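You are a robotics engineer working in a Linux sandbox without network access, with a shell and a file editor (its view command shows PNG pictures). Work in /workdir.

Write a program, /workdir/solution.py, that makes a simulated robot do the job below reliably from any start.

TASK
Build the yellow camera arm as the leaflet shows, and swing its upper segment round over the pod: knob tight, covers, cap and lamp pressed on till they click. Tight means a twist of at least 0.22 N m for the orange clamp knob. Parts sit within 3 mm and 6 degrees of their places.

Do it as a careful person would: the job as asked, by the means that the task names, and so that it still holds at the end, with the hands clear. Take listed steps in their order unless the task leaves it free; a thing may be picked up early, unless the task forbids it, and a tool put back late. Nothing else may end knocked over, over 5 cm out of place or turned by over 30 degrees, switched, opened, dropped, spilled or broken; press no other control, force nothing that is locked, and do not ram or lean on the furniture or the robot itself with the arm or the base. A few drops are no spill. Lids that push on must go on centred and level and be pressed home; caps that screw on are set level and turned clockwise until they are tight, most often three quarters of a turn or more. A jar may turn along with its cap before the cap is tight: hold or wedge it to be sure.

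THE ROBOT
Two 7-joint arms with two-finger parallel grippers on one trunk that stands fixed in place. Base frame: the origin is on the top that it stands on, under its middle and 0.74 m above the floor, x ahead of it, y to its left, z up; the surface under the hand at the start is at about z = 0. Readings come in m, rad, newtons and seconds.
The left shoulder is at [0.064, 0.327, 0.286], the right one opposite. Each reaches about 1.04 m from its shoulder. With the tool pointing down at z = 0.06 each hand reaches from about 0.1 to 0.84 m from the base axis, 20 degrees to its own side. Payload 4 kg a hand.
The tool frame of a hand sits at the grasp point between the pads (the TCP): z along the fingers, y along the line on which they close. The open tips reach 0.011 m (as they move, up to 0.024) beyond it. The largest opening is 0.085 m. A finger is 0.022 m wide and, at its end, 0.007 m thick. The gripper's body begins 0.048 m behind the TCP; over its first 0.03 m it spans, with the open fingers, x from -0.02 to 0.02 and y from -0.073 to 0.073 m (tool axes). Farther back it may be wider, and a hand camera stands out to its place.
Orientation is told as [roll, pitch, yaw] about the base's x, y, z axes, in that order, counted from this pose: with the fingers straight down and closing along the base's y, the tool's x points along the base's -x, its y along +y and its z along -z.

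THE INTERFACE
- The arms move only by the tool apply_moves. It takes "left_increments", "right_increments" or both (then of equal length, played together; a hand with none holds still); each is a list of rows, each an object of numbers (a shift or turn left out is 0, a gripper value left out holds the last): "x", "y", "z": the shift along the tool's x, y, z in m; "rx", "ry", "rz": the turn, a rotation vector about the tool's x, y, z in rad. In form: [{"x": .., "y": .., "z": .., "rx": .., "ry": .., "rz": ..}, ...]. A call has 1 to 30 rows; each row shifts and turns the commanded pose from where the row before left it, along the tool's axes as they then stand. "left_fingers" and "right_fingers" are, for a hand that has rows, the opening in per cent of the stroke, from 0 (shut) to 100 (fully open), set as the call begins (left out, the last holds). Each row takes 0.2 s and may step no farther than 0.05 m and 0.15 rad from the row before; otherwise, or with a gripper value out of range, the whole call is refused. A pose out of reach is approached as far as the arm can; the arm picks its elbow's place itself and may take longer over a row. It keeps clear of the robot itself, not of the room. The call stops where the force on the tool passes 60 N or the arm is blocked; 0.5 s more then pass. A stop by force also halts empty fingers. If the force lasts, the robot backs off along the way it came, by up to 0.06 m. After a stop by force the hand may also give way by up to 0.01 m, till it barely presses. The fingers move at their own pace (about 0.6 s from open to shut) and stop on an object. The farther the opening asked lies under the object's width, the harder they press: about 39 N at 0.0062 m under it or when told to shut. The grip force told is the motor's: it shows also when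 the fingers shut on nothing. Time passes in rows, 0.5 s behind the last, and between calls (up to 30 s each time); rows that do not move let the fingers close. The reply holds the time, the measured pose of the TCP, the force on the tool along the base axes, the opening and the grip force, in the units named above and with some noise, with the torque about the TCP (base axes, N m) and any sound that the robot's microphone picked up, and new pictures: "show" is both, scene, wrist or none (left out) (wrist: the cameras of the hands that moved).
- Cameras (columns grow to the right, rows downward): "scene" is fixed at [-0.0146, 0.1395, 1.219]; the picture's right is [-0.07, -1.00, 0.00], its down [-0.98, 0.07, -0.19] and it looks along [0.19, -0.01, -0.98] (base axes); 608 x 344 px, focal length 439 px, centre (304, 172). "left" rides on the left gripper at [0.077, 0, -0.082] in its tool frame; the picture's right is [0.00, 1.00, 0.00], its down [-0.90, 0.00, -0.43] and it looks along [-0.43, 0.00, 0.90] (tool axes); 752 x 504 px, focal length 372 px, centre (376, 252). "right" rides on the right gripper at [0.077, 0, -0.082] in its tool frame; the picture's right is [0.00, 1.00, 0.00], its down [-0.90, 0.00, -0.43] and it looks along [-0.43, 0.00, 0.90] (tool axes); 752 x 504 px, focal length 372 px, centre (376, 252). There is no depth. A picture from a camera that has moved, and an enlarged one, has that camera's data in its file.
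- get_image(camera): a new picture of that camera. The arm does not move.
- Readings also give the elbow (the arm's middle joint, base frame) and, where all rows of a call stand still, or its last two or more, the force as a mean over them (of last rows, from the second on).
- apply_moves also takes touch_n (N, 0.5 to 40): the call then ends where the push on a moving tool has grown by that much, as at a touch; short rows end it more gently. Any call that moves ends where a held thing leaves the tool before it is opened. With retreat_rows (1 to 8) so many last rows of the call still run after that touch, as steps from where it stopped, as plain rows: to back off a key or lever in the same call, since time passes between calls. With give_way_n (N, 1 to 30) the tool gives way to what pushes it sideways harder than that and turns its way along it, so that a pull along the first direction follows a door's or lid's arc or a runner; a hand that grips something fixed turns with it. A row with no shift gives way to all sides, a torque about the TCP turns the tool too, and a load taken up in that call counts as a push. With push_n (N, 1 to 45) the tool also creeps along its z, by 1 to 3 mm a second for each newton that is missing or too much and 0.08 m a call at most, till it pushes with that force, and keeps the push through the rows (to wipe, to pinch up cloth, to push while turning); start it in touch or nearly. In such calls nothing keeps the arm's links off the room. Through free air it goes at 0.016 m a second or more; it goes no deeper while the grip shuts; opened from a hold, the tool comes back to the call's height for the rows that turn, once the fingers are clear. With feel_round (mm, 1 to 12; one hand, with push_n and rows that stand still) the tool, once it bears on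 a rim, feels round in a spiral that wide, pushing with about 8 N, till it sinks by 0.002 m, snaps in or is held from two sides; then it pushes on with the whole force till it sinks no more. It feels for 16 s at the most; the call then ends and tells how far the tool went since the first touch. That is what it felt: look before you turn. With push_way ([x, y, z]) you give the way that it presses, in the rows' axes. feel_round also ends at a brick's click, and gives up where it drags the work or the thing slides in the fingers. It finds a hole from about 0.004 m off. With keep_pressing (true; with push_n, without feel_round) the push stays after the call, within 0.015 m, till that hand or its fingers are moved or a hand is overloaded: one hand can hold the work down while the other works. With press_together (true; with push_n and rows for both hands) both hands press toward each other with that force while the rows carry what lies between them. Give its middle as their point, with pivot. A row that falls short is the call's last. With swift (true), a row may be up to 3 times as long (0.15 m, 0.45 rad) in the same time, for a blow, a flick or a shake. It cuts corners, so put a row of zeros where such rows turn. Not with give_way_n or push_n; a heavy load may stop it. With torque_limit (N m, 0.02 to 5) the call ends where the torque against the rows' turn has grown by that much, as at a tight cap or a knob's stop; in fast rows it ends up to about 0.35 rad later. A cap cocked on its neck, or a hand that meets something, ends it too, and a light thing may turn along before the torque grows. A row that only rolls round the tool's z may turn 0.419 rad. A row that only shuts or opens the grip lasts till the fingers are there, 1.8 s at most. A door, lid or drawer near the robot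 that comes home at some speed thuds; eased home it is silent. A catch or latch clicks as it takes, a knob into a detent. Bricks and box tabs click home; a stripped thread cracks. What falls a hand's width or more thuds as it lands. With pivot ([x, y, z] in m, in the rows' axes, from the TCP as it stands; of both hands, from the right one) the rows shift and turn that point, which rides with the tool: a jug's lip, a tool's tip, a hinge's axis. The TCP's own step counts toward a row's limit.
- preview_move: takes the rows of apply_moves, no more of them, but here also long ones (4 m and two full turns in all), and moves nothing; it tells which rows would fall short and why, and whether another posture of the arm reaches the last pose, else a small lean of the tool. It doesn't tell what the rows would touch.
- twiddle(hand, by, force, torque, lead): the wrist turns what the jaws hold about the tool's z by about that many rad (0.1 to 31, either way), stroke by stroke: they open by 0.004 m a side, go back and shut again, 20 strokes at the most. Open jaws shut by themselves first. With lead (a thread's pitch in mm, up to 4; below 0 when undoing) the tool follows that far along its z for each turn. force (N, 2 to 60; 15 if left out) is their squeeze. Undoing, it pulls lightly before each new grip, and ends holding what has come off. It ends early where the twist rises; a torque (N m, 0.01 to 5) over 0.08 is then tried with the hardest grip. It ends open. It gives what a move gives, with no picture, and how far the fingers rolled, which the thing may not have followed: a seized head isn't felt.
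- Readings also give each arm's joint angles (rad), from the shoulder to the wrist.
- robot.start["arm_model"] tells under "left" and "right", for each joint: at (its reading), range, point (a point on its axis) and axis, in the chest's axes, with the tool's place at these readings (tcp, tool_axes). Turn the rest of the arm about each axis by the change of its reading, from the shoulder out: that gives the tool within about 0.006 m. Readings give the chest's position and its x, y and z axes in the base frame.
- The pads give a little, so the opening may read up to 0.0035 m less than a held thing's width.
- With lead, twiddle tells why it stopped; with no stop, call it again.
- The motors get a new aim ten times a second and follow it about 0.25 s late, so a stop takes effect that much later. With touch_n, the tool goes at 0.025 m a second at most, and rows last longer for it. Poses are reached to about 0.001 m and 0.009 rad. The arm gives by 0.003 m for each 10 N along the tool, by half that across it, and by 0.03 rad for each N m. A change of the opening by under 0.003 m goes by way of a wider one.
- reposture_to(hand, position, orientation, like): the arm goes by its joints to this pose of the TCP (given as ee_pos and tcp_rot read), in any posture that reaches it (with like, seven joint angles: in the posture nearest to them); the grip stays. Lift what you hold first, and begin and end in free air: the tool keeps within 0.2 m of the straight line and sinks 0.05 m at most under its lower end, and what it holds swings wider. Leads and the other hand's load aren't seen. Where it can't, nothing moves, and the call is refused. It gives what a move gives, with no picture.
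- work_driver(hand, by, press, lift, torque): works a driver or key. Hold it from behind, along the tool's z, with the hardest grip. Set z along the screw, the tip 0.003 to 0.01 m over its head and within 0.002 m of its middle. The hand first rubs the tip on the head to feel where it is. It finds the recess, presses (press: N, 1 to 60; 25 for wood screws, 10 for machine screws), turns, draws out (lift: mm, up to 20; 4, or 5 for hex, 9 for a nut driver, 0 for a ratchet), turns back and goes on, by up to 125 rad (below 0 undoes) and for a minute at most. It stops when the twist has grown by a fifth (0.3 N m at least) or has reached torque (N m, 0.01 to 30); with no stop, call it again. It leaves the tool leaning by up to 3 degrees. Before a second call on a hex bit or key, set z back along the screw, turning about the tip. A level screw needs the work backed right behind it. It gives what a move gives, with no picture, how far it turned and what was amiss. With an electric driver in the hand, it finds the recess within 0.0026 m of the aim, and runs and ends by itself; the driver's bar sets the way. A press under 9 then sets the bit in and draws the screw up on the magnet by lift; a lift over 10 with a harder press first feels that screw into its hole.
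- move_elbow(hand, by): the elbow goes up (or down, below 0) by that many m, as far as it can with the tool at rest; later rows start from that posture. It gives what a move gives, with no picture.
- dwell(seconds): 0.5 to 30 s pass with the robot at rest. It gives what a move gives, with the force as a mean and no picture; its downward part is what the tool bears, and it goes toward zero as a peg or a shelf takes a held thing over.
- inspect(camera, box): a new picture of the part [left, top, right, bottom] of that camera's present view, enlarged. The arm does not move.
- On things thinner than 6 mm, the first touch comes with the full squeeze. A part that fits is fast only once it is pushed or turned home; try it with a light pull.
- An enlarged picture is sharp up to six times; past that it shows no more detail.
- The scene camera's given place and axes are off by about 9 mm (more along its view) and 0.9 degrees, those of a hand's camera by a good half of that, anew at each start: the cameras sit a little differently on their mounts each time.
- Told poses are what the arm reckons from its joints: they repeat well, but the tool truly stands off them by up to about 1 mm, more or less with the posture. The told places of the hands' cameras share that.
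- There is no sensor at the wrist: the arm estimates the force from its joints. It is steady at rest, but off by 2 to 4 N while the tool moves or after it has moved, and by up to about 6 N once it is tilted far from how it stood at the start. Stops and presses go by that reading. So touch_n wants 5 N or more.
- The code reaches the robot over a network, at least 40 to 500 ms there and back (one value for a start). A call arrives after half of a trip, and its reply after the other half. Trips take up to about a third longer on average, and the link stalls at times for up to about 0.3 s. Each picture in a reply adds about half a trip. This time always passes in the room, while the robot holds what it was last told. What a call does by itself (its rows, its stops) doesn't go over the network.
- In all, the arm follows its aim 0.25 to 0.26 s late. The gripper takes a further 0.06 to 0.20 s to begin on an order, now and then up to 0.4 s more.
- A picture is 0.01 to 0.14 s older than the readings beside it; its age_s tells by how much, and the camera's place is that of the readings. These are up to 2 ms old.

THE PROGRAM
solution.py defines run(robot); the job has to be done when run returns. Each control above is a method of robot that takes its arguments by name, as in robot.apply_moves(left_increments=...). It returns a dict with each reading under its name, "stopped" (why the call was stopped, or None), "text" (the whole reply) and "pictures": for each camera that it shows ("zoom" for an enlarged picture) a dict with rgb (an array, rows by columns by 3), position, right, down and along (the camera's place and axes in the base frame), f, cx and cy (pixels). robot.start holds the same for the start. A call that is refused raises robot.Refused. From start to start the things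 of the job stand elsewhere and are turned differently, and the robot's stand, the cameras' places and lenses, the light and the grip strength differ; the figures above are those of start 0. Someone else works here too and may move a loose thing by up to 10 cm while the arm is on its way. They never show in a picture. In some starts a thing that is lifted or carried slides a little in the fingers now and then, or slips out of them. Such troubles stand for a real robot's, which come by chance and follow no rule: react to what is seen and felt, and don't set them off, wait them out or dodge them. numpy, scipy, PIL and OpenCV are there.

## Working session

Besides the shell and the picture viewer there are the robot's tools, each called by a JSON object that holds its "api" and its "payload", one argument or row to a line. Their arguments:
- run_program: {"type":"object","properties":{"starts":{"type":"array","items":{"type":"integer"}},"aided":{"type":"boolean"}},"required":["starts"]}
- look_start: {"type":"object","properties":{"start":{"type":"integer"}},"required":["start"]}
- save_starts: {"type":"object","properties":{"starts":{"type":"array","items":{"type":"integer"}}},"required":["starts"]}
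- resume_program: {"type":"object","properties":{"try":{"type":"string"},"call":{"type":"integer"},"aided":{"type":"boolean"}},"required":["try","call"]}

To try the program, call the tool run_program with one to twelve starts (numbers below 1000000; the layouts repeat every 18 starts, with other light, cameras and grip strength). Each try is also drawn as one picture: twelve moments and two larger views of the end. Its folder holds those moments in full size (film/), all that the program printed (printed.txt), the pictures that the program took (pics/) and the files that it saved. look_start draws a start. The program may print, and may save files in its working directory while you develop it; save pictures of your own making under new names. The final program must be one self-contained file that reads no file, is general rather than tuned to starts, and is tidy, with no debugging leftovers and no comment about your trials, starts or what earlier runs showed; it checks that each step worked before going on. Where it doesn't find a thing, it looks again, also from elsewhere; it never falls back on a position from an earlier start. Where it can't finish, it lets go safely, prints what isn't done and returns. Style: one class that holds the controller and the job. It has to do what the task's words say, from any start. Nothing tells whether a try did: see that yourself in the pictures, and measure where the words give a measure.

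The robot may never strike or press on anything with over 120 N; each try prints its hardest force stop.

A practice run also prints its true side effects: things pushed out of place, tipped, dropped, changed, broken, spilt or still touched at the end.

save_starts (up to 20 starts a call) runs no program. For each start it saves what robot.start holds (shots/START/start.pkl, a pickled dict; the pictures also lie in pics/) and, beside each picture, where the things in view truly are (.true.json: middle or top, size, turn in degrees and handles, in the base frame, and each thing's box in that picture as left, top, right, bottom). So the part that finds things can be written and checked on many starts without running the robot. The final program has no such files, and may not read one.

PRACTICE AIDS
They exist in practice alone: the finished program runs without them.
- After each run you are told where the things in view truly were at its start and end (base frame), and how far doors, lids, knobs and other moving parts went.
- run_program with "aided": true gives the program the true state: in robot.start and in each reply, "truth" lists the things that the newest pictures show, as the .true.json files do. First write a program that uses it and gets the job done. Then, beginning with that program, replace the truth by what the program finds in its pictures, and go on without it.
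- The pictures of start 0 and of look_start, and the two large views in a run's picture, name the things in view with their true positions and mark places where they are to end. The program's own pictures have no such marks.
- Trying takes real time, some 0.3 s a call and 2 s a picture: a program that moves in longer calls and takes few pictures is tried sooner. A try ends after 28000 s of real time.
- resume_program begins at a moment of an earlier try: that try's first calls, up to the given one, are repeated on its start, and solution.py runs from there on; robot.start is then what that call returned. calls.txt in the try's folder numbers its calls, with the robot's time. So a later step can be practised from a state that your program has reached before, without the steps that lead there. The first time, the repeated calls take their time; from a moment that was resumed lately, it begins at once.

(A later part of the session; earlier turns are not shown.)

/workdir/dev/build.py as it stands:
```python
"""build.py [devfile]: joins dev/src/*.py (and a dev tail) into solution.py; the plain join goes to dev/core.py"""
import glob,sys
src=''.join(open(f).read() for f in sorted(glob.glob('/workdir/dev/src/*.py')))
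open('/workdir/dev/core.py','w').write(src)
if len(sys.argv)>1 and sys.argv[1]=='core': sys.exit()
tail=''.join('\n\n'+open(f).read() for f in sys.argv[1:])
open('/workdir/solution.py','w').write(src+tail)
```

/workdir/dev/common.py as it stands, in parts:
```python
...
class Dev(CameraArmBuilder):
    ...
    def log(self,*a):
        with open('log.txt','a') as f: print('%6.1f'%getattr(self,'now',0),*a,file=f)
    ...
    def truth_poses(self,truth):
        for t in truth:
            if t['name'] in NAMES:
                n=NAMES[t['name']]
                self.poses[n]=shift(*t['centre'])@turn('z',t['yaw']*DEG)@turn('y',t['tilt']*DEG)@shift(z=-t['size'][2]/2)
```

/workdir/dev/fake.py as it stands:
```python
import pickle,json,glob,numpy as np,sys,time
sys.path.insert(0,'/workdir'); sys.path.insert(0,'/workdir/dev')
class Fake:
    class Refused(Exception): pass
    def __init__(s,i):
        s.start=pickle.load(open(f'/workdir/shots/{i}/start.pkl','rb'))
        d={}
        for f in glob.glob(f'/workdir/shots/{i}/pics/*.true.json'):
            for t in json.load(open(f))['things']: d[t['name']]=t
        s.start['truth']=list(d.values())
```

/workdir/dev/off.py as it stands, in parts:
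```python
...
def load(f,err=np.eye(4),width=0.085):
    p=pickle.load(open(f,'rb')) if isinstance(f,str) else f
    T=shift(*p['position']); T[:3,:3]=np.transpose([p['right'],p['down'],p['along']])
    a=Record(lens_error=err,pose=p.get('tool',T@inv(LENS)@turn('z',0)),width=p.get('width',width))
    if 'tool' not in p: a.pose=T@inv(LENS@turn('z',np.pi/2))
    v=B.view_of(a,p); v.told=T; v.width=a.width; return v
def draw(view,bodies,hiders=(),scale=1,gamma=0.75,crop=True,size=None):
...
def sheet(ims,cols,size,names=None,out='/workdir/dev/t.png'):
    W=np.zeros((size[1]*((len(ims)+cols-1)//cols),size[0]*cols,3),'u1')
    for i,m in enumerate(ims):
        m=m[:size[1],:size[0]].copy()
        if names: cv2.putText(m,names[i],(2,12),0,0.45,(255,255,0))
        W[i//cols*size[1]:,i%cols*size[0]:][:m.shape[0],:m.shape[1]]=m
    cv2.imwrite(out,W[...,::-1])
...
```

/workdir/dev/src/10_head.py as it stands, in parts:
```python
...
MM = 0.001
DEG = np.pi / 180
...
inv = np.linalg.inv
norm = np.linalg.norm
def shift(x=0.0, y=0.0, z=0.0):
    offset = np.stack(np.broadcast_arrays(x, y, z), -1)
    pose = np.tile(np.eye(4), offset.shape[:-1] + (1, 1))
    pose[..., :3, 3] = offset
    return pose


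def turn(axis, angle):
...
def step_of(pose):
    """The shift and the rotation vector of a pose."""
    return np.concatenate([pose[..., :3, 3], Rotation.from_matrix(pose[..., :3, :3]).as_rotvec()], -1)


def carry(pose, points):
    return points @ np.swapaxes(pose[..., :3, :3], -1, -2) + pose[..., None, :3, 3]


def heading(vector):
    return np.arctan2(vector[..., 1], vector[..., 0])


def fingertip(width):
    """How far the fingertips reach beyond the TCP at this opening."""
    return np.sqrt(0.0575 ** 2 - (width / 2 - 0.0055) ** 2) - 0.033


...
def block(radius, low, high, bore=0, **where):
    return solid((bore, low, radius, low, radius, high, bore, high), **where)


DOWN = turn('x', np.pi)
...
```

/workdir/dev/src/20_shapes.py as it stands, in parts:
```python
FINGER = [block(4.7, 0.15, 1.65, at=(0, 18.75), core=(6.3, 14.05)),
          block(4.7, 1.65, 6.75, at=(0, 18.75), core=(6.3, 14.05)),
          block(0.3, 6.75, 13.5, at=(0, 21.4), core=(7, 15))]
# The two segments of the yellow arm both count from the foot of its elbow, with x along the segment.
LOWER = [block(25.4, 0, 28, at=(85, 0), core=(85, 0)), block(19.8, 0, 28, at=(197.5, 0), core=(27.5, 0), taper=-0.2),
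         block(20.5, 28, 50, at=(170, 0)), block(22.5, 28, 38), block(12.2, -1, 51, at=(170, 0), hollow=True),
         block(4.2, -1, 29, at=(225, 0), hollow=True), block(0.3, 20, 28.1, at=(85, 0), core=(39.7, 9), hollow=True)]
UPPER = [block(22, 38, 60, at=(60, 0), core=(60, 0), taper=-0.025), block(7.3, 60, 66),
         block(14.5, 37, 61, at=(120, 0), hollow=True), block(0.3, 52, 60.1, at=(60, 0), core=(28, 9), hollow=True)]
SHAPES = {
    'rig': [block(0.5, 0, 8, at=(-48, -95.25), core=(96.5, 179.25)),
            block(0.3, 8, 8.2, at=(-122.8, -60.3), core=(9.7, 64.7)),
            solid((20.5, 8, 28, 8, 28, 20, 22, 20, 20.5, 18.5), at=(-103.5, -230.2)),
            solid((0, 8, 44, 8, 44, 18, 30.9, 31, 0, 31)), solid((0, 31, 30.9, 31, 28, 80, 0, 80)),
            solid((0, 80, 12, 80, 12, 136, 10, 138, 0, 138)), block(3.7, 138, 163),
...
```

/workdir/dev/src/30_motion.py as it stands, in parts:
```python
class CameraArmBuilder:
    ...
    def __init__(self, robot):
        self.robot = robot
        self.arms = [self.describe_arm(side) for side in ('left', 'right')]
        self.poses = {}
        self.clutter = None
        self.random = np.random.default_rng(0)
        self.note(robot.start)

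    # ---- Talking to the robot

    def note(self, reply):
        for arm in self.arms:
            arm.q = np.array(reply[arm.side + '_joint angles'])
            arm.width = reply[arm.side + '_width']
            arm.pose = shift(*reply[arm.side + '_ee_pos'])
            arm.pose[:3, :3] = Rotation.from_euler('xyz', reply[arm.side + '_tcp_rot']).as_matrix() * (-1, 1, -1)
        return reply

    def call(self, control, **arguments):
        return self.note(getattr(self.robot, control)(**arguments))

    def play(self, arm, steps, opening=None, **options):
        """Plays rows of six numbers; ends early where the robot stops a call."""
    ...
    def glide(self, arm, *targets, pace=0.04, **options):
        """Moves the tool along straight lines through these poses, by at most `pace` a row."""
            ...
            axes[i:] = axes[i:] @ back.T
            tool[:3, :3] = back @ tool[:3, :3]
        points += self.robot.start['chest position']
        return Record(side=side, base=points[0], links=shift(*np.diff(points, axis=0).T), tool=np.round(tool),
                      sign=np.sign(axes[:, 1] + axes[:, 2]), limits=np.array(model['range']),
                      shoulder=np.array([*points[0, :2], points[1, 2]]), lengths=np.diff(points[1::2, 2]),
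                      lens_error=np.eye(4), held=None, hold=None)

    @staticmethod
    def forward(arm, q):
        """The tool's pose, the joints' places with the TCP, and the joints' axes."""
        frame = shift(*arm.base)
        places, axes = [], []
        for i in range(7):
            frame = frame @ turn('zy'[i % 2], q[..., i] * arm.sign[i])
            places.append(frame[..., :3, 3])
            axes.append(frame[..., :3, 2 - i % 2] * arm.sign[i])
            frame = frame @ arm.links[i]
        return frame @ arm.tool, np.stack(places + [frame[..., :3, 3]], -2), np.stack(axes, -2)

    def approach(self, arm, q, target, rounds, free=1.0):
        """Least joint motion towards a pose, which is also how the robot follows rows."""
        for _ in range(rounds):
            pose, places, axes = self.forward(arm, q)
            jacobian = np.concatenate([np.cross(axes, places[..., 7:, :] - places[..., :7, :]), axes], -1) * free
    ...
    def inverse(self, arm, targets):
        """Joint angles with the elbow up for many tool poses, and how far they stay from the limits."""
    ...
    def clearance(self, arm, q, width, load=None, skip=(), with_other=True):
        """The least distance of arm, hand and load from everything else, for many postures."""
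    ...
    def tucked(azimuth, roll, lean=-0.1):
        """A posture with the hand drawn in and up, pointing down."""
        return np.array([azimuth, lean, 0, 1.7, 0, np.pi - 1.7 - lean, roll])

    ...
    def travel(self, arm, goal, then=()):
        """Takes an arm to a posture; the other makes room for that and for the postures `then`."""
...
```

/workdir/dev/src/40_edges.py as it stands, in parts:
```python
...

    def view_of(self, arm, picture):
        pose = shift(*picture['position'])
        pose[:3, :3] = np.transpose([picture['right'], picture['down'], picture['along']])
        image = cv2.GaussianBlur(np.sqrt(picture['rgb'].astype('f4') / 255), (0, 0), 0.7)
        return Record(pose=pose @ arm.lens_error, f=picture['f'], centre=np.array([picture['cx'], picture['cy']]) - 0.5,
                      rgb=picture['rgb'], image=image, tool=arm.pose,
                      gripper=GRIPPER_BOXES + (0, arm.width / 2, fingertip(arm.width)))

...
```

View /workdir/dev/t.png

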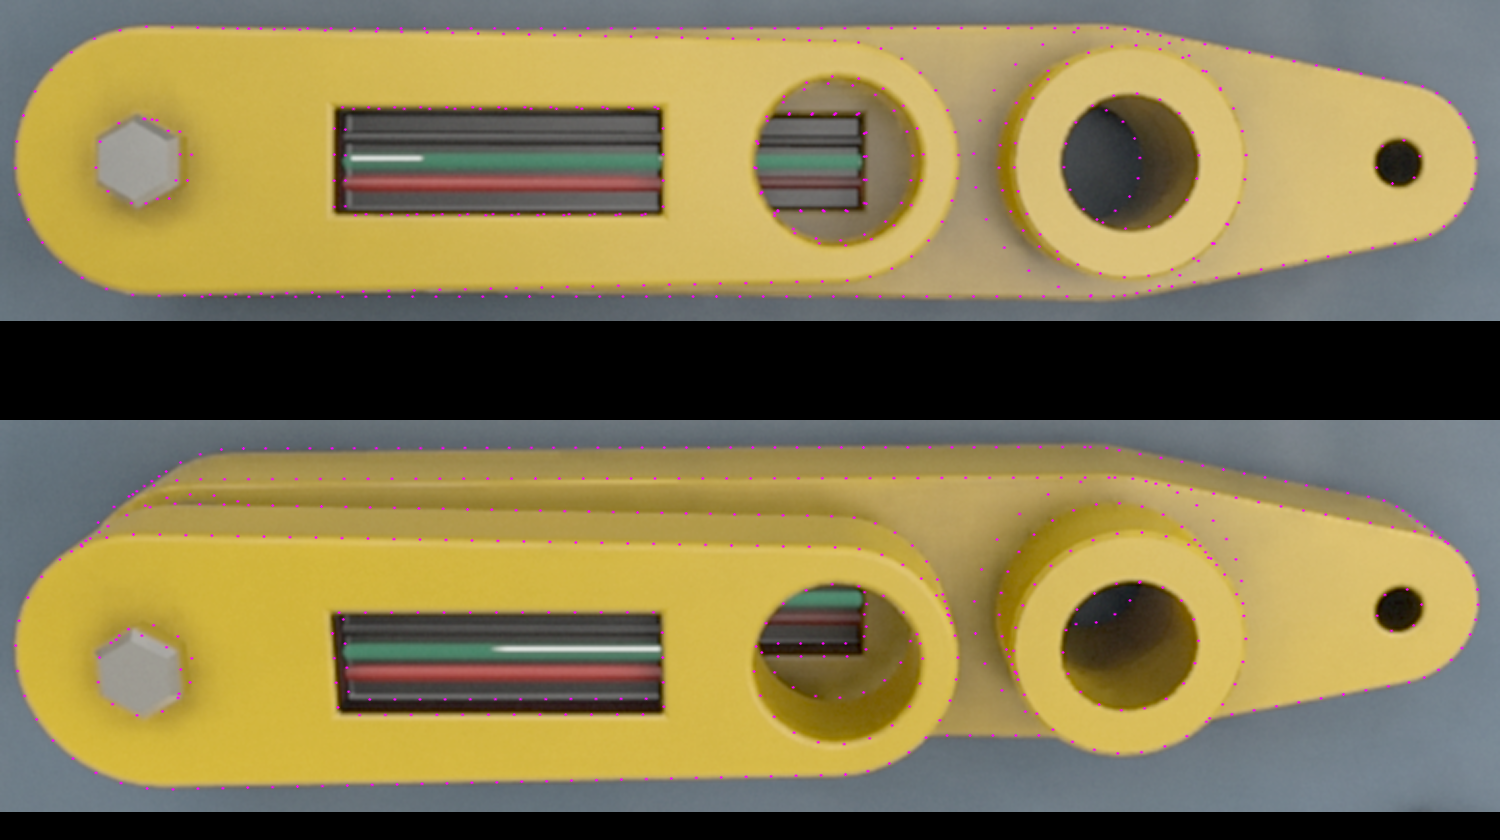

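```bash
cd /workdir/dev && python3 - <<'E'
p='src/20_shapes.py'; s=open(p).read()
s=s.replace("block(19.8, 0, 28, at=(197.5, 0), core=(27.5, 0), taper=-0.2)","block(20.2, 0, 28, at=(197.5, 0), core=(27.5, 0), taper=-0.187)")
s=s.replace("block(22, 38, 60, at=(60, 0), core=(60, 0), taper=-0.025)","block(21.85, 38, 60, at=(59.3, 0), core=(59.3, 0), taper=-0.021)").replace("block(14.5, 37, 61, at=(120, 0)","block(14.5, 37, 61, at=(118.6, 0)")
s+='''

def part(base, place, entry, width, tips, along=0, pinch=None, repeats=24, clicks=False):
    """Where a part goes on its base and how it is held, from figures in mm.

    `entry` is the height above its place at which it starts to engage. The pads close across `width` with
    their tips at the height `tips`, or round the height `pinch` when the part lies on its side. `repeats`
    tells in how many turns about its axis it fits.
    """
    return Record(base=base, place=shift(*np.array(place) * MM), entry=entry * MM, width=width * MM, tips=tips * MM,
                  along=along * MM, pinch=(pinch or tips + 4) * MM, clicks=clicks,
                  turns=turn('z', np.arange(repeats) * 2 * np.pi / repeats))


PARTS = {
    'pod': part('rig', (-103.5, -230.2, 8), entry=12, width=50.8, tips=25),
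    'ring': part('rig', (0, 0, 80), entry=83, width=50, tips=1.3),
    'arm': part('rig', (0, -170, 88), entry=75, width=50.8, tips=10, along=88, repeats=1),
    'pin': part('lower', (225, 0, -14), entry=42, width=18, tips=45, pinch=55),
    'washer': part('rig', (0, 0, 138), entry=25, width=37, tips=1.3),
    'knob': part('rig', (0, 0, 146), entry=17, width=39.2, tips=9, pinch=16),
    'cap': part('upper', (0, 0, 60), entry=6, width=36, tips=2, pinch=7, clicks=True),
    'short': part('upper', (60, 0, 55), entry=5, width=26, tips=6.2, repeats=2, clicks=True),
    'long': part('lower', (85, 0, 23), entry=5, width=26, tips=6.2, repeats=2, clicks=True),
    'sleeve': part('upper', (118.6, 0, 38), entry=22, width=40.4, tips=23.3, pinch=26),
    'camera': part('sleeve', (0, 0, -15.5), entry=45.5, width=38, tips=55, pinch=64),
    'lamp': part('camera', (0, 0, 82), entry=6, width=24, tips=5, pinch=14, clicks=True),
}
PARTS['arm'].place = PARTS['arm'].place @ turn('z', 90 * DEG)
'''
open(p,'w').write(s)
p='src/30_motion.py'; s=open(p).read()
s=s.replace('''        self.note(robot.start)
''','''        self.note(robot.start)
        for arm in self.arms:
            arm.first_picture = robot.start['pictures'][arm.side]
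            arm.lens = inv(arm.pose) @ self.camera_pose(arm.first_picture)
''')
open(p,'w').write(s)
p='src/40_edges.py'; s=open(p).read()
s=s.replace('''    def view_of(self, arm, picture):
        pose = shift(*picture['position'])
        pose[:3, :3] = np.transpose([picture['right'], picture['down'], picture['along']])
        image =''','''    @staticmethod
    def camera_pose(picture):
        pose = shift(*picture['position'])
        pose[:3, :3] = np.transpose([picture['right'], picture['down'], picture['along']])
        return pose

    def view_of(self, arm, picture):
        pose = self.camera_pose(picture)
        image =''')
s=s.replace('''    @staticmethod
    def pixels(view, points):''','''    def look(self, arm, points=None):
        """A picture from the resting hand, enlarged to the part that holds these points."""
        self.call('dwell', seconds=0.5)
        if points is not None:
            whole = self.view_of(arm, arm.first_picture)
            whole.pose = arm.pose @ arm.lens @ arm.lens_error
            size = np.array(whole.rgb.shape[1::-1])
            pixels = np.clip(self.pixels(whole, points), 0, size)
            half = size * min(0.5, np.max((np.ptp(pixels, axis=0) / 2 + 25) / size))
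            middle = np.clip((pixels.min(0) + pixels.max(0)) / 2, half, size - half)
            box = np.round([*(middle - half), *(middle + half)]).astype(int).tolist()
            return self.view_of(arm, self.robot.inspect(camera=arm.side, box=box)['pictures']['zoom'])
        return self.view_of(arm, self.robot.get_image(camera=arm.side)['pictures'][arm.side])

    @staticmethod
    def pixels(view, points):''')
s+='''
    def calibrate(self, arm):
        """Finds where a hand's camera truly sits from the look of its open fingers."""
        arm.lens_error = np.eye(4)
        corners = [(x, y, z) for x in (-0.011, 0.011) for y in (-0.05, 0.05) for z in (-0.025, 0.012)]
        view = self.look(arm, carry(arm.pose, np.array(corners)))
        view.gripper = ()
        fingers = view.tool @ turn('z', [0, np.pi]) @ shift(0, arm.width / 2, fingertip(arm.width)) @ turn('x', -np.pi / 2)
        frame, move = view.tool @ shift(z=0.005) @ turn('y', -41 * DEG), np.eye(4)
        for spread in ((7, 7, 8, 0, 0, 0), (0.7, 0.7, 2, 0, 6, 8), (0.5, 0.5, 1, 6, 6, 6)):
            found = self.fit([(view, [(FINGER, move @ pose) for pose in fingers])], move @ frame, np.array(spread) * MM)
            move = found.move @ move
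        arm.lens_error = inv(view.pose) @ inv(move) @ view.pose
        return found.support
'''
open(p,'w').write(s)
open('src/60_handling.py','w').write('''
    # ---- Choosing grasps

    @staticmethod
    def bounds(name, pose):
        """The corners of the box round a part."""
        low = np.min([s.at + (*-s.core - s.radius, s.low) for s in SHAPES[name]], 0)
        high = np.max([s.at + (*s.core + s.radius, s.high) for s in SHAPES[name]], 0)
        return carry(pose, np.stack(np.meshgrid(*zip(low, high)), -1).reshape(-1, 3))

    def grasps(self, name, tilt):
        """Tool poses that take a part from where it is, with the closing line level."""
        pose, spec = self.poses[name], PARTS[name]
        drop = 0.0035 + 0.0075 * (np.cos(tilt) + abs(np.sin(tilt)))
        if abs(pose[2, 2]) > 0.7:
            middle = carry(pose, np.array([spec.along, 0, spec.tips]))[0] + (0, 0, drop)
            yaws = heading(pose[:, 0]) + np.linspace(0, 2 * np.pi, max(2, len(spec.turns)), endpoint=False)
        else:
            middle = carry(pose, np.array([0, 0, spec.pinch]))[0]
            middle[2] = max(middle[2], middle[2] - spec.width / 2 + 0.0015 + drop)
            yaws = heading(pose[:, 2]) + np.array([0, np.pi])
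        return shift(*middle) @ turn('z', yaws) @ DOWN @ turn('y', tilt) @ shift(z=0.011 - fingertip(spec.width))

    def rate(self, arm, ways, width, skip):
        """Postures along ways (rows of poses that begin in the tightest place), and what each way costs."""
        q, slack = self.inverse(arm, ways.reshape(-1, 4, 4))
        q, slack = q.reshape(*ways.shape[:2], 7), slack.reshape(ways.shape[:2]).min(1)
        costs = np.full(len(ways), np.inf)
        usable = (slack > 0.06) & (abs(np.diff(q, axis=1)).max((1, 2)) < 1.2)
        if usable.any():
            clear = self.clearance(arm, q[usable].reshape(-1, 7), width, skip=skip, with_other=False)
            clear = clear.reshape(-1, ways.shape[1])
            tight = np.clip(1 - clear[:, 1:].min(1) / 0.009, 0, None)
            costs[usable] = np.where(clear.min(1) > -0.0003, 6 * tight ** 2 + 5 * np.maximum(0.4 - slack[usable], 0), np.inf)
        return q, costs

    @staticmethod
    def lookout(tools, height):
        """Where the hand waits above these poses, drawn back so that its camera sees past the fingers."""
        return shift(z=height) @ tools @ shift(-0.02)

    def pick_ways(self, name, tools):
        back = tools[:, None] @ shift(z=[0, -0.008, -0.03, -0.075])
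        return np.concatenate([back, shift(z=0.06) @ tools[:, None]], 1)

    def place_ways(self, name, hold):
        spec = PARTS[name]
        tools = shift(z=0.016 * (name == 'ring')) @ self.poses[spec.base] @ spec.place @ spec.turns @ inv(hold)
        above = shift(z=[0, 0.008, spec.entry / 2, spec.entry + 0.01]) @ tools[:, None]
        ways = np.concatenate([above, self.lookout(tools, spec.entry + 0.035 - 0.016 * (name == 'ring'))[:, None]], 1)
        return ways

    def best_place(self, arm, name, hold):
        ways = self.place_ways(name, hold)
        q, costs = self.rate(arm, ways, PARTS[name].width + 0.008, {name})
        costs += 0.15 * norm(q[:, -1] - arm.q, axis=1) + 3 * (1 + ways[:, 0, 2, 2])
        return Record(cost=costs.min(), way=ways[costs.argmin()], q=q[costs.argmin()])

    def plan(self, name):
        """The cheapest way for one hand to take a part and put it in its place."""
        options = []
        for arm in self.arms:
            for tilt in np.array([0, 15, -15, 30, -30, 45, -40]) * DEG:
                if options and min(option.cost for option in options) < 3 * (1 - np.cos(tilt)):
                    continue
                ways = self.pick_ways(name, self.grasps(name, tilt))
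                q, costs = self.rate(arm, ways, PARTS[name].width + 0.014, {name})
                costs += 0.15 * norm(q[:, 3] - arm.q, axis=1) + 2 * abs(tilt)
                for i in np.argsort(costs)[:1 if len(ways) > 2 else 2]:
                    if costs[i] < np.inf:
                        place = self.best_place(arm, name, inv(ways[i, 0]) @ self.poses[name])
                        options.append(Record(arm=arm, tilt=tilt, way=ways[i], q=q[i], cost=costs[i] + place.cost))
        return min(options, key=lambda option: option.cost, default=None)

    # ---- Handling parts

    def set_fingers(self, arm, opening):
        return self.play(arm, [np.zeros(6)], opening=opening)

    def refit(self, view, name, spread, frame=None, within=1.0, hiders=()):
        """Fits one thing to a view; all the others near it only hide it."""
        pose = self.poses[name]
        frame = shift(*self.bounds(name, pose).mean(0)) if frame is None else frame
        hiders = [*hiders, *((SHAPES[other], at) for other, at in self.poses.items() if other != name and
                             norm(at[:3, 3] - frame[:3, 3]) < 0.3)]
        return self.fit([(view, [(SHAPES[name], pose)])], frame, spread, hiders, within)

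    def pick(self, name, plan):
        arm, spec = plan.arm, PARTS[name]
        self.travel(arm, plan.q[3], plan.q)
        self.set_fingers(arm, spec.width + 0.014)
        view = self.look(arm, self.bounds(name, self.poses[name]))
        turning = 0.03 * (len(spec.turns) < 3 or abs(self.poses[name][2, 2]) < 0.7)
        found = self.refit(view, name, (0.003, 0.003, 0, 0, 0, turning))
        self.poses[name] = found.move @ self.poses[name]
        tool = found.move @ plan.way[0]
        self.glide(arm, tool @ shift(z=-0.015))
        self.glide(arm, tool, pace=0.006, touch_n=8)
        self.set_fingers(arm, spec.width - self.squeeze)
        arm.held, arm.hold = name, inv(arm.pose) @ self.poses.pop(name)
        self.glide(arm, shift(z=0.06) @ arm.pose, pace=0.02)
''')
E
cat > t_a.py <<'E'
class A(Dev):
    squeeze=0.01
    def look(self,arm,points=None):
        v=super().look(arm,points); self.nv=getattr(self,'nv',0)+1
        d=dict(vars(v)); d.pop('image'); d.update(poses=dict(self.poses),held=arm.held,hold=arm.hold,side=arm.side,width=arm.width)
        pickle.dump(d,open('v%03d.pkl'%self.nv,'wb')); self.log('VIEW',self.nv,'zoom %.1f'%(v.f/372)); return v
    def fit(self,*a,**k):
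        r=super().fit(*a,**k); self.log('   fit',np.round(r.step*np.repeat([1000,1/DEG],3),2).tolist(),'sup %.2f n %d'%(r.support,r.count)); return r
    def put(self,arm):
        name=arm.held; spec=PARTS[name]
        p=self.best_place(arm,name,arm.hold); self.log('PLACE',name,'cost %.2f'%p.cost)
        self.travel(arm,p.q[-1],p.q)
        goal=self.poses[spec.base]@spec.place
        mouth=goal@shift(0.17 if name=='arm' else 0,0,spec.entry)
        view=self.look(arm,np.vstack([self.bounds(name,arm.pose@arm.hold),self.bounds(name,goal),mouth[:3,3]]))
        self.poses[name]=arm.pose@arm.hold
        f=self.refit(view,name,(0.0015,0.0007,0.0,0,0.03,0.003*(len(spec.turns)<3)),frame=arm.pose@shift(z=0.012))
        self.refit(view,name,(0.0015,0.0007,0.002,0.01,0.03,0.01),frame=arm.pose@shift(z=0.012))
        old=arm.hold; arm.hold=inv(arm.pose)@f.move@self.poses[name]; self.poses[name]=arm.pose@arm.hold
        self.refit(view,spec.base,(0.0015,0.0015,0.002,0,0,0.003),frame=shift(*mouth[:3,3]),within=0.07)
        f=self.refit(view,spec.base,(0.0015,0.0015,0,0,0,0.003),frame=shift(*mouth[:3,3]),within=0.07)
        self.poses[spec.base]=f.move@self.poses[spec.base]; del self.poses[name]
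        tool=f.move@p.way[0]@old@inv(arm.hold)
        gap=spec.entry-0.016*(name=='ring')
        self.glide(arm,shift(z=gap+0.015)@tool,shift(z=gap+0.006)@tool,pace=0.015)
        self.log('  off',np.round(step_of(inv(tool)@shift(z=-gap-0.006)@arm.pose)*np.repeat([1000,1/DEG],3),2))
        r=self.glide(arm,shift(z=-0.003*(name!='ring'))@tool,pace=0.003,touch_n=8)
        self.log('  off',np.round(step_of(inv(tool)@arm.pose)*np.repeat([1000,1/DEG],3),2))
        if arm.pose[2,3]-tool[2,3]>0.003 and name!='knob' or spec.clicks:
            self.play(arm,[np.zeros(6)]*5,push_n=20,feel_round=3,push_way=(-arm.pose[2,:3]).tolist())
            self.log('  off',np.round(step_of(inv(tool)@arm.pose)*np.repeat([1000,1/DEG],3),2))
        if name=='knob':
            for i in range(3):
                r=self.call('twiddle',hand=arm.side,by=12,force=20,torque=0.3,lead=1.25); print(r['text'][-500:])
                if r['stopped']: break
        self.poses[name]=shift(z=-0.016*(name=='ring'))@tool@arm.hold; arm.held=None
        self.set_fingers(arm,spec.width+0.010)
        self.glide(arm,shift(z=0.02)@arm.pose,pace=0.01); self.glide(arm,self.lookout(arm.pose,0.05))
        view=self.look(arm,self.bounds(name,self.poses[name]))
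        self.refit(view,name,(0.002,0.002,0.002,0,0,0.01*(len(spec.turns)<3)))
        if name=='arm': self.poses['lower']=self.poses['upper']=self.poses.pop('arm')
    def swing(self):
        best=None
        for arm in self.arms:
            for x in (0.10,):
                g=shift(x,0,0.04)@turn('z',[0,np.pi])@DOWN@shift(z=-fingertip(0.042))
                ways=self.poses['upper']@turn('z',np.linspace(0,122,7)*DEG)@g[:,None]
                ways=np.concatenate([shift(z=0.06)@ways[:,:1],ways],1)
                q,c=self.rate(arm,ways,0.056,{'upper'}); self.log('swing',arm.side,c)
                if best is None or c.min()<best[0]: best=c.min(),arm,ways[c.argmin()],q[c.argmin()],g[c.argmin()]
        _,arm,way,q,g=best
        self.travel(arm,q[0],q); self.set_fingers(arm,0.056)
        view=self.look(arm,self.bounds('upper',self.poses['upper']))
        f=self.refit(view,'upper',(0.002,0.002,0,0,0,0.02)); U=f.move@self.poses['upper']
        self.glide(arm,U@g,pace=0.02); self.set_fingers(arm,0.038)
        for a in range(0,120,20):
            self.glide(arm,*(U@turn('z',np.arange(a+4,a+21,4)*DEG)@g)); self.log('   T',self.last[arm.side+'_ft_torque'])
        for a in (121,122,123):
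            self.glide(arm,U@turn('z',a*DEG)@g); self.log('   T',self.last[arm.side+'_ft_torque'])
        self.set_fingers(arm,0.056); self.glide(arm,shift(z=0.1)@arm.pose)
        self.poses['upper']=U@turn('z',120*DEG)
        view=self.look(arm,self.bounds('upper',self.poses['upper']))
        f=self.refit(view,'upper',(0.001,0.001,0,0,0,0.03),frame=self.poses['upper']); self.poses['upper']=f.move@self.poses['upper']
def run(robot):
    b=A(robot); b.truth_poses(robot.start['truth']); b.poses['rig']=shift(0.4505,0.171,0)
    b.poses['arm']=b.poses['arm']@turn('z',np.pi)@shift(-0.107)
    for a in b.arms:
        b.travel(a,b.tucked(0,1.5)); b.log('CAL',b.calibrate(a))
    for name in ['pod','ring','arm','pin','swing','washer','knob','cap','short','long','sleeve','camera','lamp']:
        b.log('=====',name)
        if name=='swing': b.swing(); continue
        p=b.plan(name)
        if p is None or p.cost==np.inf: b.log('NO PLAN'); continue
        b.log('PLAN',p.arm.side,p.tilt/DEG,p.cost); b.squeeze=0.003 if name=='pod' else 0.008
        b.pick(name,p); b.put(p.arm)
E
python3 - <<'E'
p='/workdir/dev/common.py'; s=open(p).read()
s=s.replace("turn('z',t['yaw']*DEG)@turn('y',t['tilt']*DEG)","turn('z',t['yaw']*DEG)@turn('x',t['tilt']*DEG)"); open(p,'w').write(s)
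E
python3 build.py common.py t_a.py && python3 - <<'E'
import sys; sys.path.insert(0,'/workdir/dev'); sys.path.insert(0,'/workdir')
import os; os.chdir('/tmp')
from fake import Fake; from solution import *
b=A(Fake(0)); b.truth_poses(b.robot.start['truth']); b.poses['rig']=shift(0.4505,0.171,0); b.poses['arm']=b.poses['arm']@turn('z',np.pi)@shift(-0.107)
print(b.poses['pin'][:3,2])
for name in PARTS:
    t=time.time(); p=b.plan(name); print(name,p and (p.arm.side,round(p.tilt/DEG),round(p.cost,2)),'%.2f'%(time.time()-t))
    b.poses[name]=b.poses[PARTS[name].base]@PARTS[name].place
    if name=='arm': b.poses['lower']=b.poses['upper']=b.poses.pop('arm')
    if name=='pin': b.poses['upper']=b.poses['upper']@turn('z',120*DEG)
E
```

```text
[-0.62587291  0.77288867  0.10452846]
pod ('right', 15, np.float64(1.0)) 0.14
ring ('right', -15, np.float64(1.41)) 0.11
arm ('left', 0, np.float64(0.97)) 0.04
pin ('left', -40, np.float64(4.52)) 0.05
washer ('left', -15, np.float64(1.55)) 0.12
knob ('right', 0, np.float64(0.31)) 0.09
cap ('right', 0, np.float64(1.08)) 0.16
short ('right', -15, np.float64(3.14)) 0.06
long ('left', 15, np.float64(4.02)) 0.04
sleeve ('left', -15, np.float64(1.33)) 0.11
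camera ('right', -30, np.float64(2.31)) 0.08
lamp ('left', 0, np.float64(0.87)) 0.13
```

{"api": "run_program", "payload": {
  "starts": [0],
  "aided": true
}}

```text
start 0: the program crashed; ended at 150 s after 77 calls; force stops 0; side effects: ca pin is still touched; picture: runs/011_start0/film.png
truly, at the start (base frame, m): bronze thrust ring middle [0.153, 0.243, 0.004], turned 167.0 degrees; yellow jointed arm middle [0.322, -0.25, 0.025], turned -63.0 degrees; red locating pin middle [0.341, 0.431, 0.007], turned -141.0 degrees; test pod middle [0.412, -0.449, 0.022], turned -97.0 degrees; thick washer middle [0.437, 0.51, 0.004], turned -132.0 degrees; nylon sleeve middle [0.086, -0.172, 0.015], turned 97.0 degrees; round camera middle [0.166, 0.317, 0.044], turned 138.0 degrees; orange clamp knob middle [0.251, 0.262, 0.014], turned 94.0 degrees; long cable cover middle [0.267, 0.521, 0.007], turned -76.0 degrees; short cable cover middle [0.205, 0.036, 0.007], turned -1.0 degrees; grey elbow cap middle [0.253, 0.099, 0.008], turned -119.0 degrees; green signal lamp middle [0.191, -0.121, 0.013], turned 177.0 degrees; parts holder middle [0.455, 0.38, 0.013], turned -90.0 degrees; pen pot middle [0.675, 0.3, 0.049], turned -90.0 degrees; leaflet middle [0.624, -0.045, 0.133], turned -90.0 degrees; insulating tape middle [0.65, 0.43, 0.01], turned -90.0 degrees
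truly, at the end (base frame, m): bronze thrust ring middle [0.45, 0.17, 0.084], turned 136.0 degrees; yellow jointed arm middle [0.45, 0.103, 0.137], turned -90.0 degrees; red locating pin middle [0.518, 0.426, 0.197], turned 110.0 degrees; test pod middle [0.347, -0.058, 0.03], turned -30.0 degrees; thick washer middle [0.437, 0.51, 0.004], turned -132.0 degrees; nylon sleeve middle [0.086, -0.172, 0.015], turned 97.0 degrees; round camera middle [0.166, 0.317, 0.044], turned 138.0 degrees; orange clamp knob middle [0.251, 0.262, 0.014], turned 94.0 degrees; long cable cover middle [0.267, 0.521, 0.007], turned -76.0 degrees; short cable cover middle [0.205, 0.036, 0.007], turned -1.0 degrees; grey elbow cap middle [0.253, 0.099, 0.008], turned -119.0 degrees; green signal lamp middle [0.191, -0.121, 0.013], turned 177.0 degrees; parts holder middle [0.455, 0.38, 0.013], turned -90.0 degrees; insulating tape middle [0.65, 0.43, 0.01], turned -90.0 degrees; pen pot middle [0.675, 0.3, 0.049], turned -90.0 degrees; box of wood screws middle [0.66, 0.57, 0.026], turned -84.0 degrees
truly, parts that move: camera arm upper segment turns from 0 (shut) to 120 (open) degrees: 0 at the start, 0 to 0.3 on the way, 0 at the end
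Traceback (most recent call last):
  File "solution.py", line 896, in run
    b.pick(name,p); b.put(p.arm)
                    ~~~~~^^^^^^^
  File "solution.py", line 833, in put
    self.travel(arm,p.q[-1],p.q)
    ~~~~~~~~~~~^^^^^^^^^^^^^^^^^
  File "solution.py", line 462, in travel
    reply = self.follow(arm, q)
  File "solution.py", line 427, in follow
    raise RuntimeError('the robot refuses the way') from None
RuntimeError: the robot refuses the way
```

```bash
cd /workdir && cut -c1-230 runs/011_start0/log.txt | grep -v 'dwell' | sed -n '1,200p'
```

```text
   6.4   repos l  p [332.1, 328.9, 386.1] w85.3 g0 F [-1.2, 0.1, 0.3] q3 0.05  
   7.6 VIEW 1 zoom 1.5
   7.6    fit [4.46, -0.35, -1.9, 0.0, 0.0, 0.0] sup 0.68 n 317
   7.6    fit [0.05, 0.02, -0.06, 0.0, 0.3, 0.07] sup 0.70 n 322
   7.6    fit [0.02, 0.02, -0.03, 0.19, 0.14, 0.0] sup 0.70 n 322
   7.6 CAL 0.7034693
  11.3   apply r increment=13 p [332.0, -328.5, 385.5] w85.3 g0 F [2.2, 0.9, -0.6] q3 0.28  
  12.5 VIEW 2 zoom 1.5
  12.5    fit [-1.09, -1.04, -1.86, 0.0, 0.0, 0.0] sup 0.64 n 315
  12.5    fit [-0.04, 0.07, 0.04, 0.0, -0.11, 0.23] sup 0.69 n 314
  12.5    fit [-0.0, 0.03, -0.0, 0.28, -0.03, 0.03] sup 0.69 n 314
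  12.5 CAL 0.68999046
  12.5 ===== pod
  12.5 PLAN right -14.999999999999998 1.0117213917218393
  15.6   apply r increment=8 p [423.9, -432.0, 118.3] w85.3 g0 F [0.2, -0.5, 0.1] q3 0.40  
  16.6   apply r increment=1 fingers=76.235 p [424.0, -431.7, 118.5] w65.2 g0 F [0.1, -0.3, 0.4] q3 0.40  
  17.8 VIEW 3 zoom 2.4
  17.8    fit [0.21, -0.39, 0.0, 0.0, 0.0, 0.0] sup 0.76 n 572
  19.2   apply r increment=2 p [416.4, -443.8, 60.7] w65.2 g0 F [1.4, 0.6, -0.8] q3 0.37  
  20.5   apply r increment=3 touch_n=8 p [414.3, -447.0, 47.6] w65.2 g0 F [1.1, 0.8, -0.4] q3 0.38  
  22.5   apply r increment=1 fingers=56.235 p [414.1, -447.2, 47.6] w49.6 g5 F [1.2, 0.4, 0.3] q3 0.38  
  23.8   apply r increment=3 p [414.0, -447.6, 107.5] w49.6 g5 F [0.5, 0.6, -1.0] q3 0.41  
  23.8 PLACE pod cost 0.24
  26.5   apply r increment=10 p [355.1, -73.1, 158.7] w49.6 g5 F [-0.3, -0.6, -1.1] q3 0.03  
  27.6   apply r increment=2 p [355.8, -73.8, 107.1] w49.6 g5 F [0.8, 1.8, -0.8] q3 0.07  
  28.8 VIEW 4 zoom 1.3
  28.8    fit [-0.78, 0.58, 0.0, 0.0, -0.31, 0.0] sup 0.79 n 481
  28.8    fit [-0.25, 0.62, -0.57, -0.22, 0.02, 0.06] sup 0.81 n 479
  28.8    fit [0.88, 1.07, -0.24, 0.0, 0.0, 0.02] sup 0.80 n 413
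  28.8    fit [0.85, 1.17, 0.0, 0.0, 0.0, 0.04] sup 0.81 n 413
  30.8   apply r increment=4 p [345.5, -54.9, 74.3] w49.6 g4 F [1.1, 2.4, -0.4] q3 0.07  
  30.8   off [ 0.21 -0.07 -0.45  0.16 -0.03  0.17]
  33.0   apply r increment=8 touch_n=8 p [346.0, -55.2, 54.8] w49.6 g6 F [0.0, -0.7, 6.5] q3 0.07  
  33.0   off [ 0.09  0.2   1.13  0.16 -0.03  0.17]
  34.7   apply r increment=1 fingers=71.529 p [345.8, -55.3, 54.6] w61.2 g0 F [1.1, 0.4, 0.4] q3 0.07  
  35.8   apply r increment=2 p [346.0, -55.9, 73.0] w61.2 g0 F [-0.4, 0.2, -0.7] q3 0.06  
  36.9   apply r increment=2 p [355.3, -72.5, 128.1] w61.2 g0 F [2.2, -0.1, -0.2] q3 0.04  
  38.0 VIEW 5 zoom 2.1
  38.0    fit [-0.8, 0.77, -0.49, 0.0, 0.0, 0.0] sup 0.88 n 491
  38.0 ===== ring
  38.0 PLAN right -14.999999999999998 1.27063834762373
  39.8   apply l increment=3 p [320.3, 409.8, 386.1] w85.3 g0 F [-1.0, -1.0, -0.1] q3 0.20  
  48.6   repos r  p [169.0, 227.6, 95.8] w61.2 g0 F [2.6, 1.7, 0.1] q3 0.01  
  50.0   apply r increment=1 fingers=75.294 p [169.0, 227.6, 95.8] w64.0 g0 F [3.0, 1.8, 0.2] q3 0.01  
  51.2 VIEW 6 zoom 3.0
  51.2    fit [-0.33, -1.73, 0.0, 0.0, 0.0, 0.0] sup 0.31 n 433
  52.7   apply r increment=2 p [157.1, 237.6, 38.1] w64.0 g0 F [1.7, -0.4, -0.6] q3 -0.01  
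  54.0   apply r increment=3 touch_n=8 p [154.7, 238.8, 23.9] w64.0 g0 F [1.7, 0.8, 0.3] q3 -0.01  
  55.8   apply r increment=1 fingers=49.412 p [154.9, 239.0, 24.6] w50.4 g39 F [1.8, 0.8, 0.5] q3 -0.02  
  57.1   apply r increment=3 p [154.6, 239.7, 84.6] w50.4 g38 F [2.5, 1.9, -1.5] q3 0.01  
  57.1 PLACE ring cost 0.23
  59.6   apply r increment=9 p [447.4, 187.3, 226.3] w50.4 g39 F [1.1, 2.1, -1.6] q3 0.20  
  60.8 VIEW 7 zoom 1.3
  60.8    fit [-0.72, 1.44, 0.0, 0.0, -1.39, 0.0] sup 0.53 n 332
  60.8    fit [1.06, 1.61, -2.77, -0.16, 0.37, 0.07] sup 0.70 n 328
  60.8    fit [-2.54, -3.5, -0.03, 0.0, 0.0, -0.0] sup 0.65 n 201
  60.8    fit [-2.54, -3.51, 0.0, 0.0, 0.0, 0.0] sup 0.64 n 201
  62.6   apply r increment=4 p [450.8, 165.5, 193.7] w50.4 g38 F [1.3, 1.5, -0.7] q3 0.21  
  62.6   off [ 0.03  0.08 -0.2   0.02 -0.02  0.06]
  68.3   apply r increment=25 touch_n=8 p [451.3, 166.2, 121.7] w50.4 g38 F [-1.0, 4.3, -0.4] q3 0.18  
  68.3   off [-0.73 -0.59 -1.04 -0.01 -0.25 -0.05]
  69.4   apply r increment=1 fingers=70.588 p [452.2, 165.4, 121.6] w60.8 g0 F [1.8, 1.5, -0.6] q3 0.18  
  70.7   apply r increment=3 p [451.9, 165.1, 141.3] w60.8 g0 F [1.7, 1.0, -0.9] q3 0.19  
  71.8   apply r increment=2 p [446.6, 184.5, 195.8] w60.8 g0 F [1.5, 0.4, -1.8] q3 0.21  
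  73.0 VIEW 8 zoom 2.7
  73.0    fit [0.51, -2.27, 5.76, 0.0, 0.0, 0.0] sup 0.74 n 299
  73.0 ===== arm
  73.0 PLAN left 0.0 0.5104765394466607
  77.7   apply r increment=18 p [-3.2, -65.3, 385.2] w60.8 g0 F [0.8, 2.1, -0.6] q3 -0.20  
  84.1   apply l increment=25 p [329.0, -267.5, 108.5] w85.3 g0 F [-0.5, 0.5, -1.3] q3 -0.09  
  86.0   apply l increment=1 fingers=76.235 p [328.9, -267.5, 108.0] w65.2 g0 F [-0.2, -0.3, -1.0] q3 -0.09  
  87.2 VIEW 9 zoom 1.0
  87.2    fit [0.64, -2.18, 0.0, 0.0, 0.0, 0.32] sup 0.78 n 234
  88.6   apply l increment=2 p [330.7, -269.1, 45.7] w65.2 g0 F [0.0, -0.6, 0.1] q3 -0.06  
  89.9   apply l increment=3 touch_n=8 p [330.8, -269.3, 31.2] w65.2 g0 F [-0.5, 0.6, 1.0] q3 -0.06  
  91.7   apply l increment=1 fingers=50.353 p [330.8, -268.8, 31.1] w48.9 g39 F [0.2, -0.6, 0.6] q3 -0.06  
  93.0   apply l increment=3 p [331.0, -268.4, 89.9] w48.9 g38 F [0.0, -0.4, -6.3] q3 -0.07  
  93.0 PLACE arm cost 0.24
  96.2   apply l increment=12 p [447.7, 107.5, 279.0] w48.9 g38 F [0.3, -1.0, -4.3] q3 -0.22  
  97.3   apply l increment=2 p [448.5, 107.1, 229.7] w48.9 g39 F [-1.5, 0.5, -5.1] q3 -0.21  
  98.5 VIEW 10 zoom 1.0
  98.5    fit [-3.16, 0.62, 0.0, 0.0, -1.36, -0.2] sup 0.84 n 207
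  98.5    fit [-2.5, 0.36, 1.31, 0.8, -0.28, -0.35] sup 0.86 n 210
  98.5    fit [0.0, 0.0, 0.0, 0.0, 0.0, 0.0] sup 0.00 n 0
  98.5    fit [0.0, 0.0, 0.0, 0.0, 0.0, 0.0] sup 0.00 n 0
 100.4   apply l increment=4 p [449.5, 84.3, 199.3] w48.9 g38 F [-1.1, 0.5, -4.9] q3 -0.20  
 100.4   off [ 0.01 -0.55  0.87  0.22 -0.32  0.24]
 105.6   apply l increment=28 touch_n=8 p [449.9, 86.8, 138.4] w48.9 g39 F [-0.8, 3.0, -2.5] q3 -0.18 STOP stopped in row 23 (left hand): the force on the tool changed by as much as was asked; the commanded pose now lies on the ro
 105.6   off [ -2.02  -0.99 -19.28  -0.23  -0.78  -0.16]
 122.8   apply l increment=5 push_n=20 feel_roun=3 push_way=[-0.01, -0.002, 1.0] p [449.4, 86.9, 136.6] w48.9 g39 F [2.3, -0.7, 2.7] q3 -0.21  the left tool went since the first touch: [-0.0007, 0.0003, -0.0013]
 122.8   off [ -2.16  -0.49 -17.48   0.33   0.42   0.41]
 124.8   apply l increment=1 fingers=71.529 p [449.4, 86.8, 136.8] w60.3 g0 F [0.2, 0.5, 0.2] q3 -0.21  
 126.0   apply l increment=3 p [447.5, 87.9, 154.4] w60.8 g0 F [-0.7, -1.4, -1.6] q3 -0.21  
 127.1   apply l increment=2 p [447.6, 107.9, 204.3] w60.3 g0 F [-1.2, 0.0, -2.1] q3 -0.23  
 128.3 VIEW 11 zoom 1.0
 128.3    fit [1.25, -4.08, -0.08, 0.0, 0.0, -0.16] sup 0.36 n 265
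 128.3 ===== pin
 128.3 PLAN left -40.0 3.872997917140242
 129.8   apply l increment=2 p [420.7, 151.4, 266.3] w60.3 g0 F [-0.8, 1.4, 0.0] q3 -0.21  
 134.6   repos l  p [290.6, 493.2, 83.6] w60.3 g0 F [0.1, -0.7, -1.0] q3 0.01  
 135.7   apply l increment=1 fingers=37.647 p [290.7, 493.1, 83.6] w31.6 g0 F [0.3, -0.6, -0.7] q3 0.01  
 136.8 VIEW 12 zoom 4.2
 136.8    fit [0.4, -2.75, 0.0, 0.0, 0.0, -0.44] sup 0.66 n 140
 138.4   apply l increment=2 p [315.2, 460.0, 37.8] w31.6 g0 F [-0.9, 0.8, -0.7] q3 -0.09  
 139.7   apply l increment=3 touch_n=8 p [322.6, 452.8, 26.2] w31.6 g0 F [-1.7, 0.0, 0.2] q3 -0.11  
 141.0   apply l increment=1 fingers=11.765 p [322.5, 452.9, 26.1] w17.6 g28 F [-1.4, -0.1, -0.5] q3 -0.11  
 142.4   apply l increment=4 p [321.5, 452.1, 87.0] w17.6 g29 F [-0.5, 0.0, -2.9] q3 -0.05  
 142.4 PLACE pin cost inf
 146.5   apply l increment=15 p [144.9, 712.4, 273.4] w17.6 g29 F [0.6, 0.1, -1.1] q3 -0.02  
 150.1   repos l  p [508.5, 428.7, 230.2] w17.6 g29 F [0.4, 0.4, -1.4] q3 -0.04  
 150.1 REFUSED reposture_to it found no way there; nothing moved
```

```bash
cd /workdir/dev && cat > vv.py <<'E'
"""vv.py run n[:name] ... : views with the model drawn on (poses as they stood before the fit)"""
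from off import *
def getv(run,n):
    d=pickle.load(open(glob.glob('/workdir/runs/%s*/v%03d.pkl'%(run,n))[0],'rb')); v=Record(**d)
    v.image=cv2.GaussianBlur(np.sqrt(v.rgb.astype('f4')/255),(0,0),0.7); return v
if __name__=='__main__':
  ims=[];names=[]; n_=len(sys.argv)-2; W=752 if n_<=4 else 600 if n_<=9 else 450; H=W*504//752
  for a in sys.argv[2:]:
    run=sys.argv[1]
    if '/' in a: run,a=a.split('/')
    n,*nm=a.split(':'); v=getv(run,int(n)); P=dict(v.poses)
    if v.held: P[v.held]=v.tool@v.hold
    nm=[x for x in nm if x in P]
    ims.append(draw(v,[(SHAPES[x],P[x]) for x in nm],crop=False,size=(W,H)) if nm else cv2.resize((255*(v.rgb/255.)**0.75).astype('u1'),(W,H),interpolation=cv2.INTER_AREA)); names.append(a)
  if os.path.exists('/workdir/dev/t.png'): os.remove('/workdir/dev/t.png')
  sheet(ims,min(n_,2 if n_<=4 else 3 if n_<=9 else 4),(W,H),names)
E
python3 vv.py 011 6:ring 7:ring:rig 8:ring 10:arm 11:arm 12:pin
```

```text
(no output)
```

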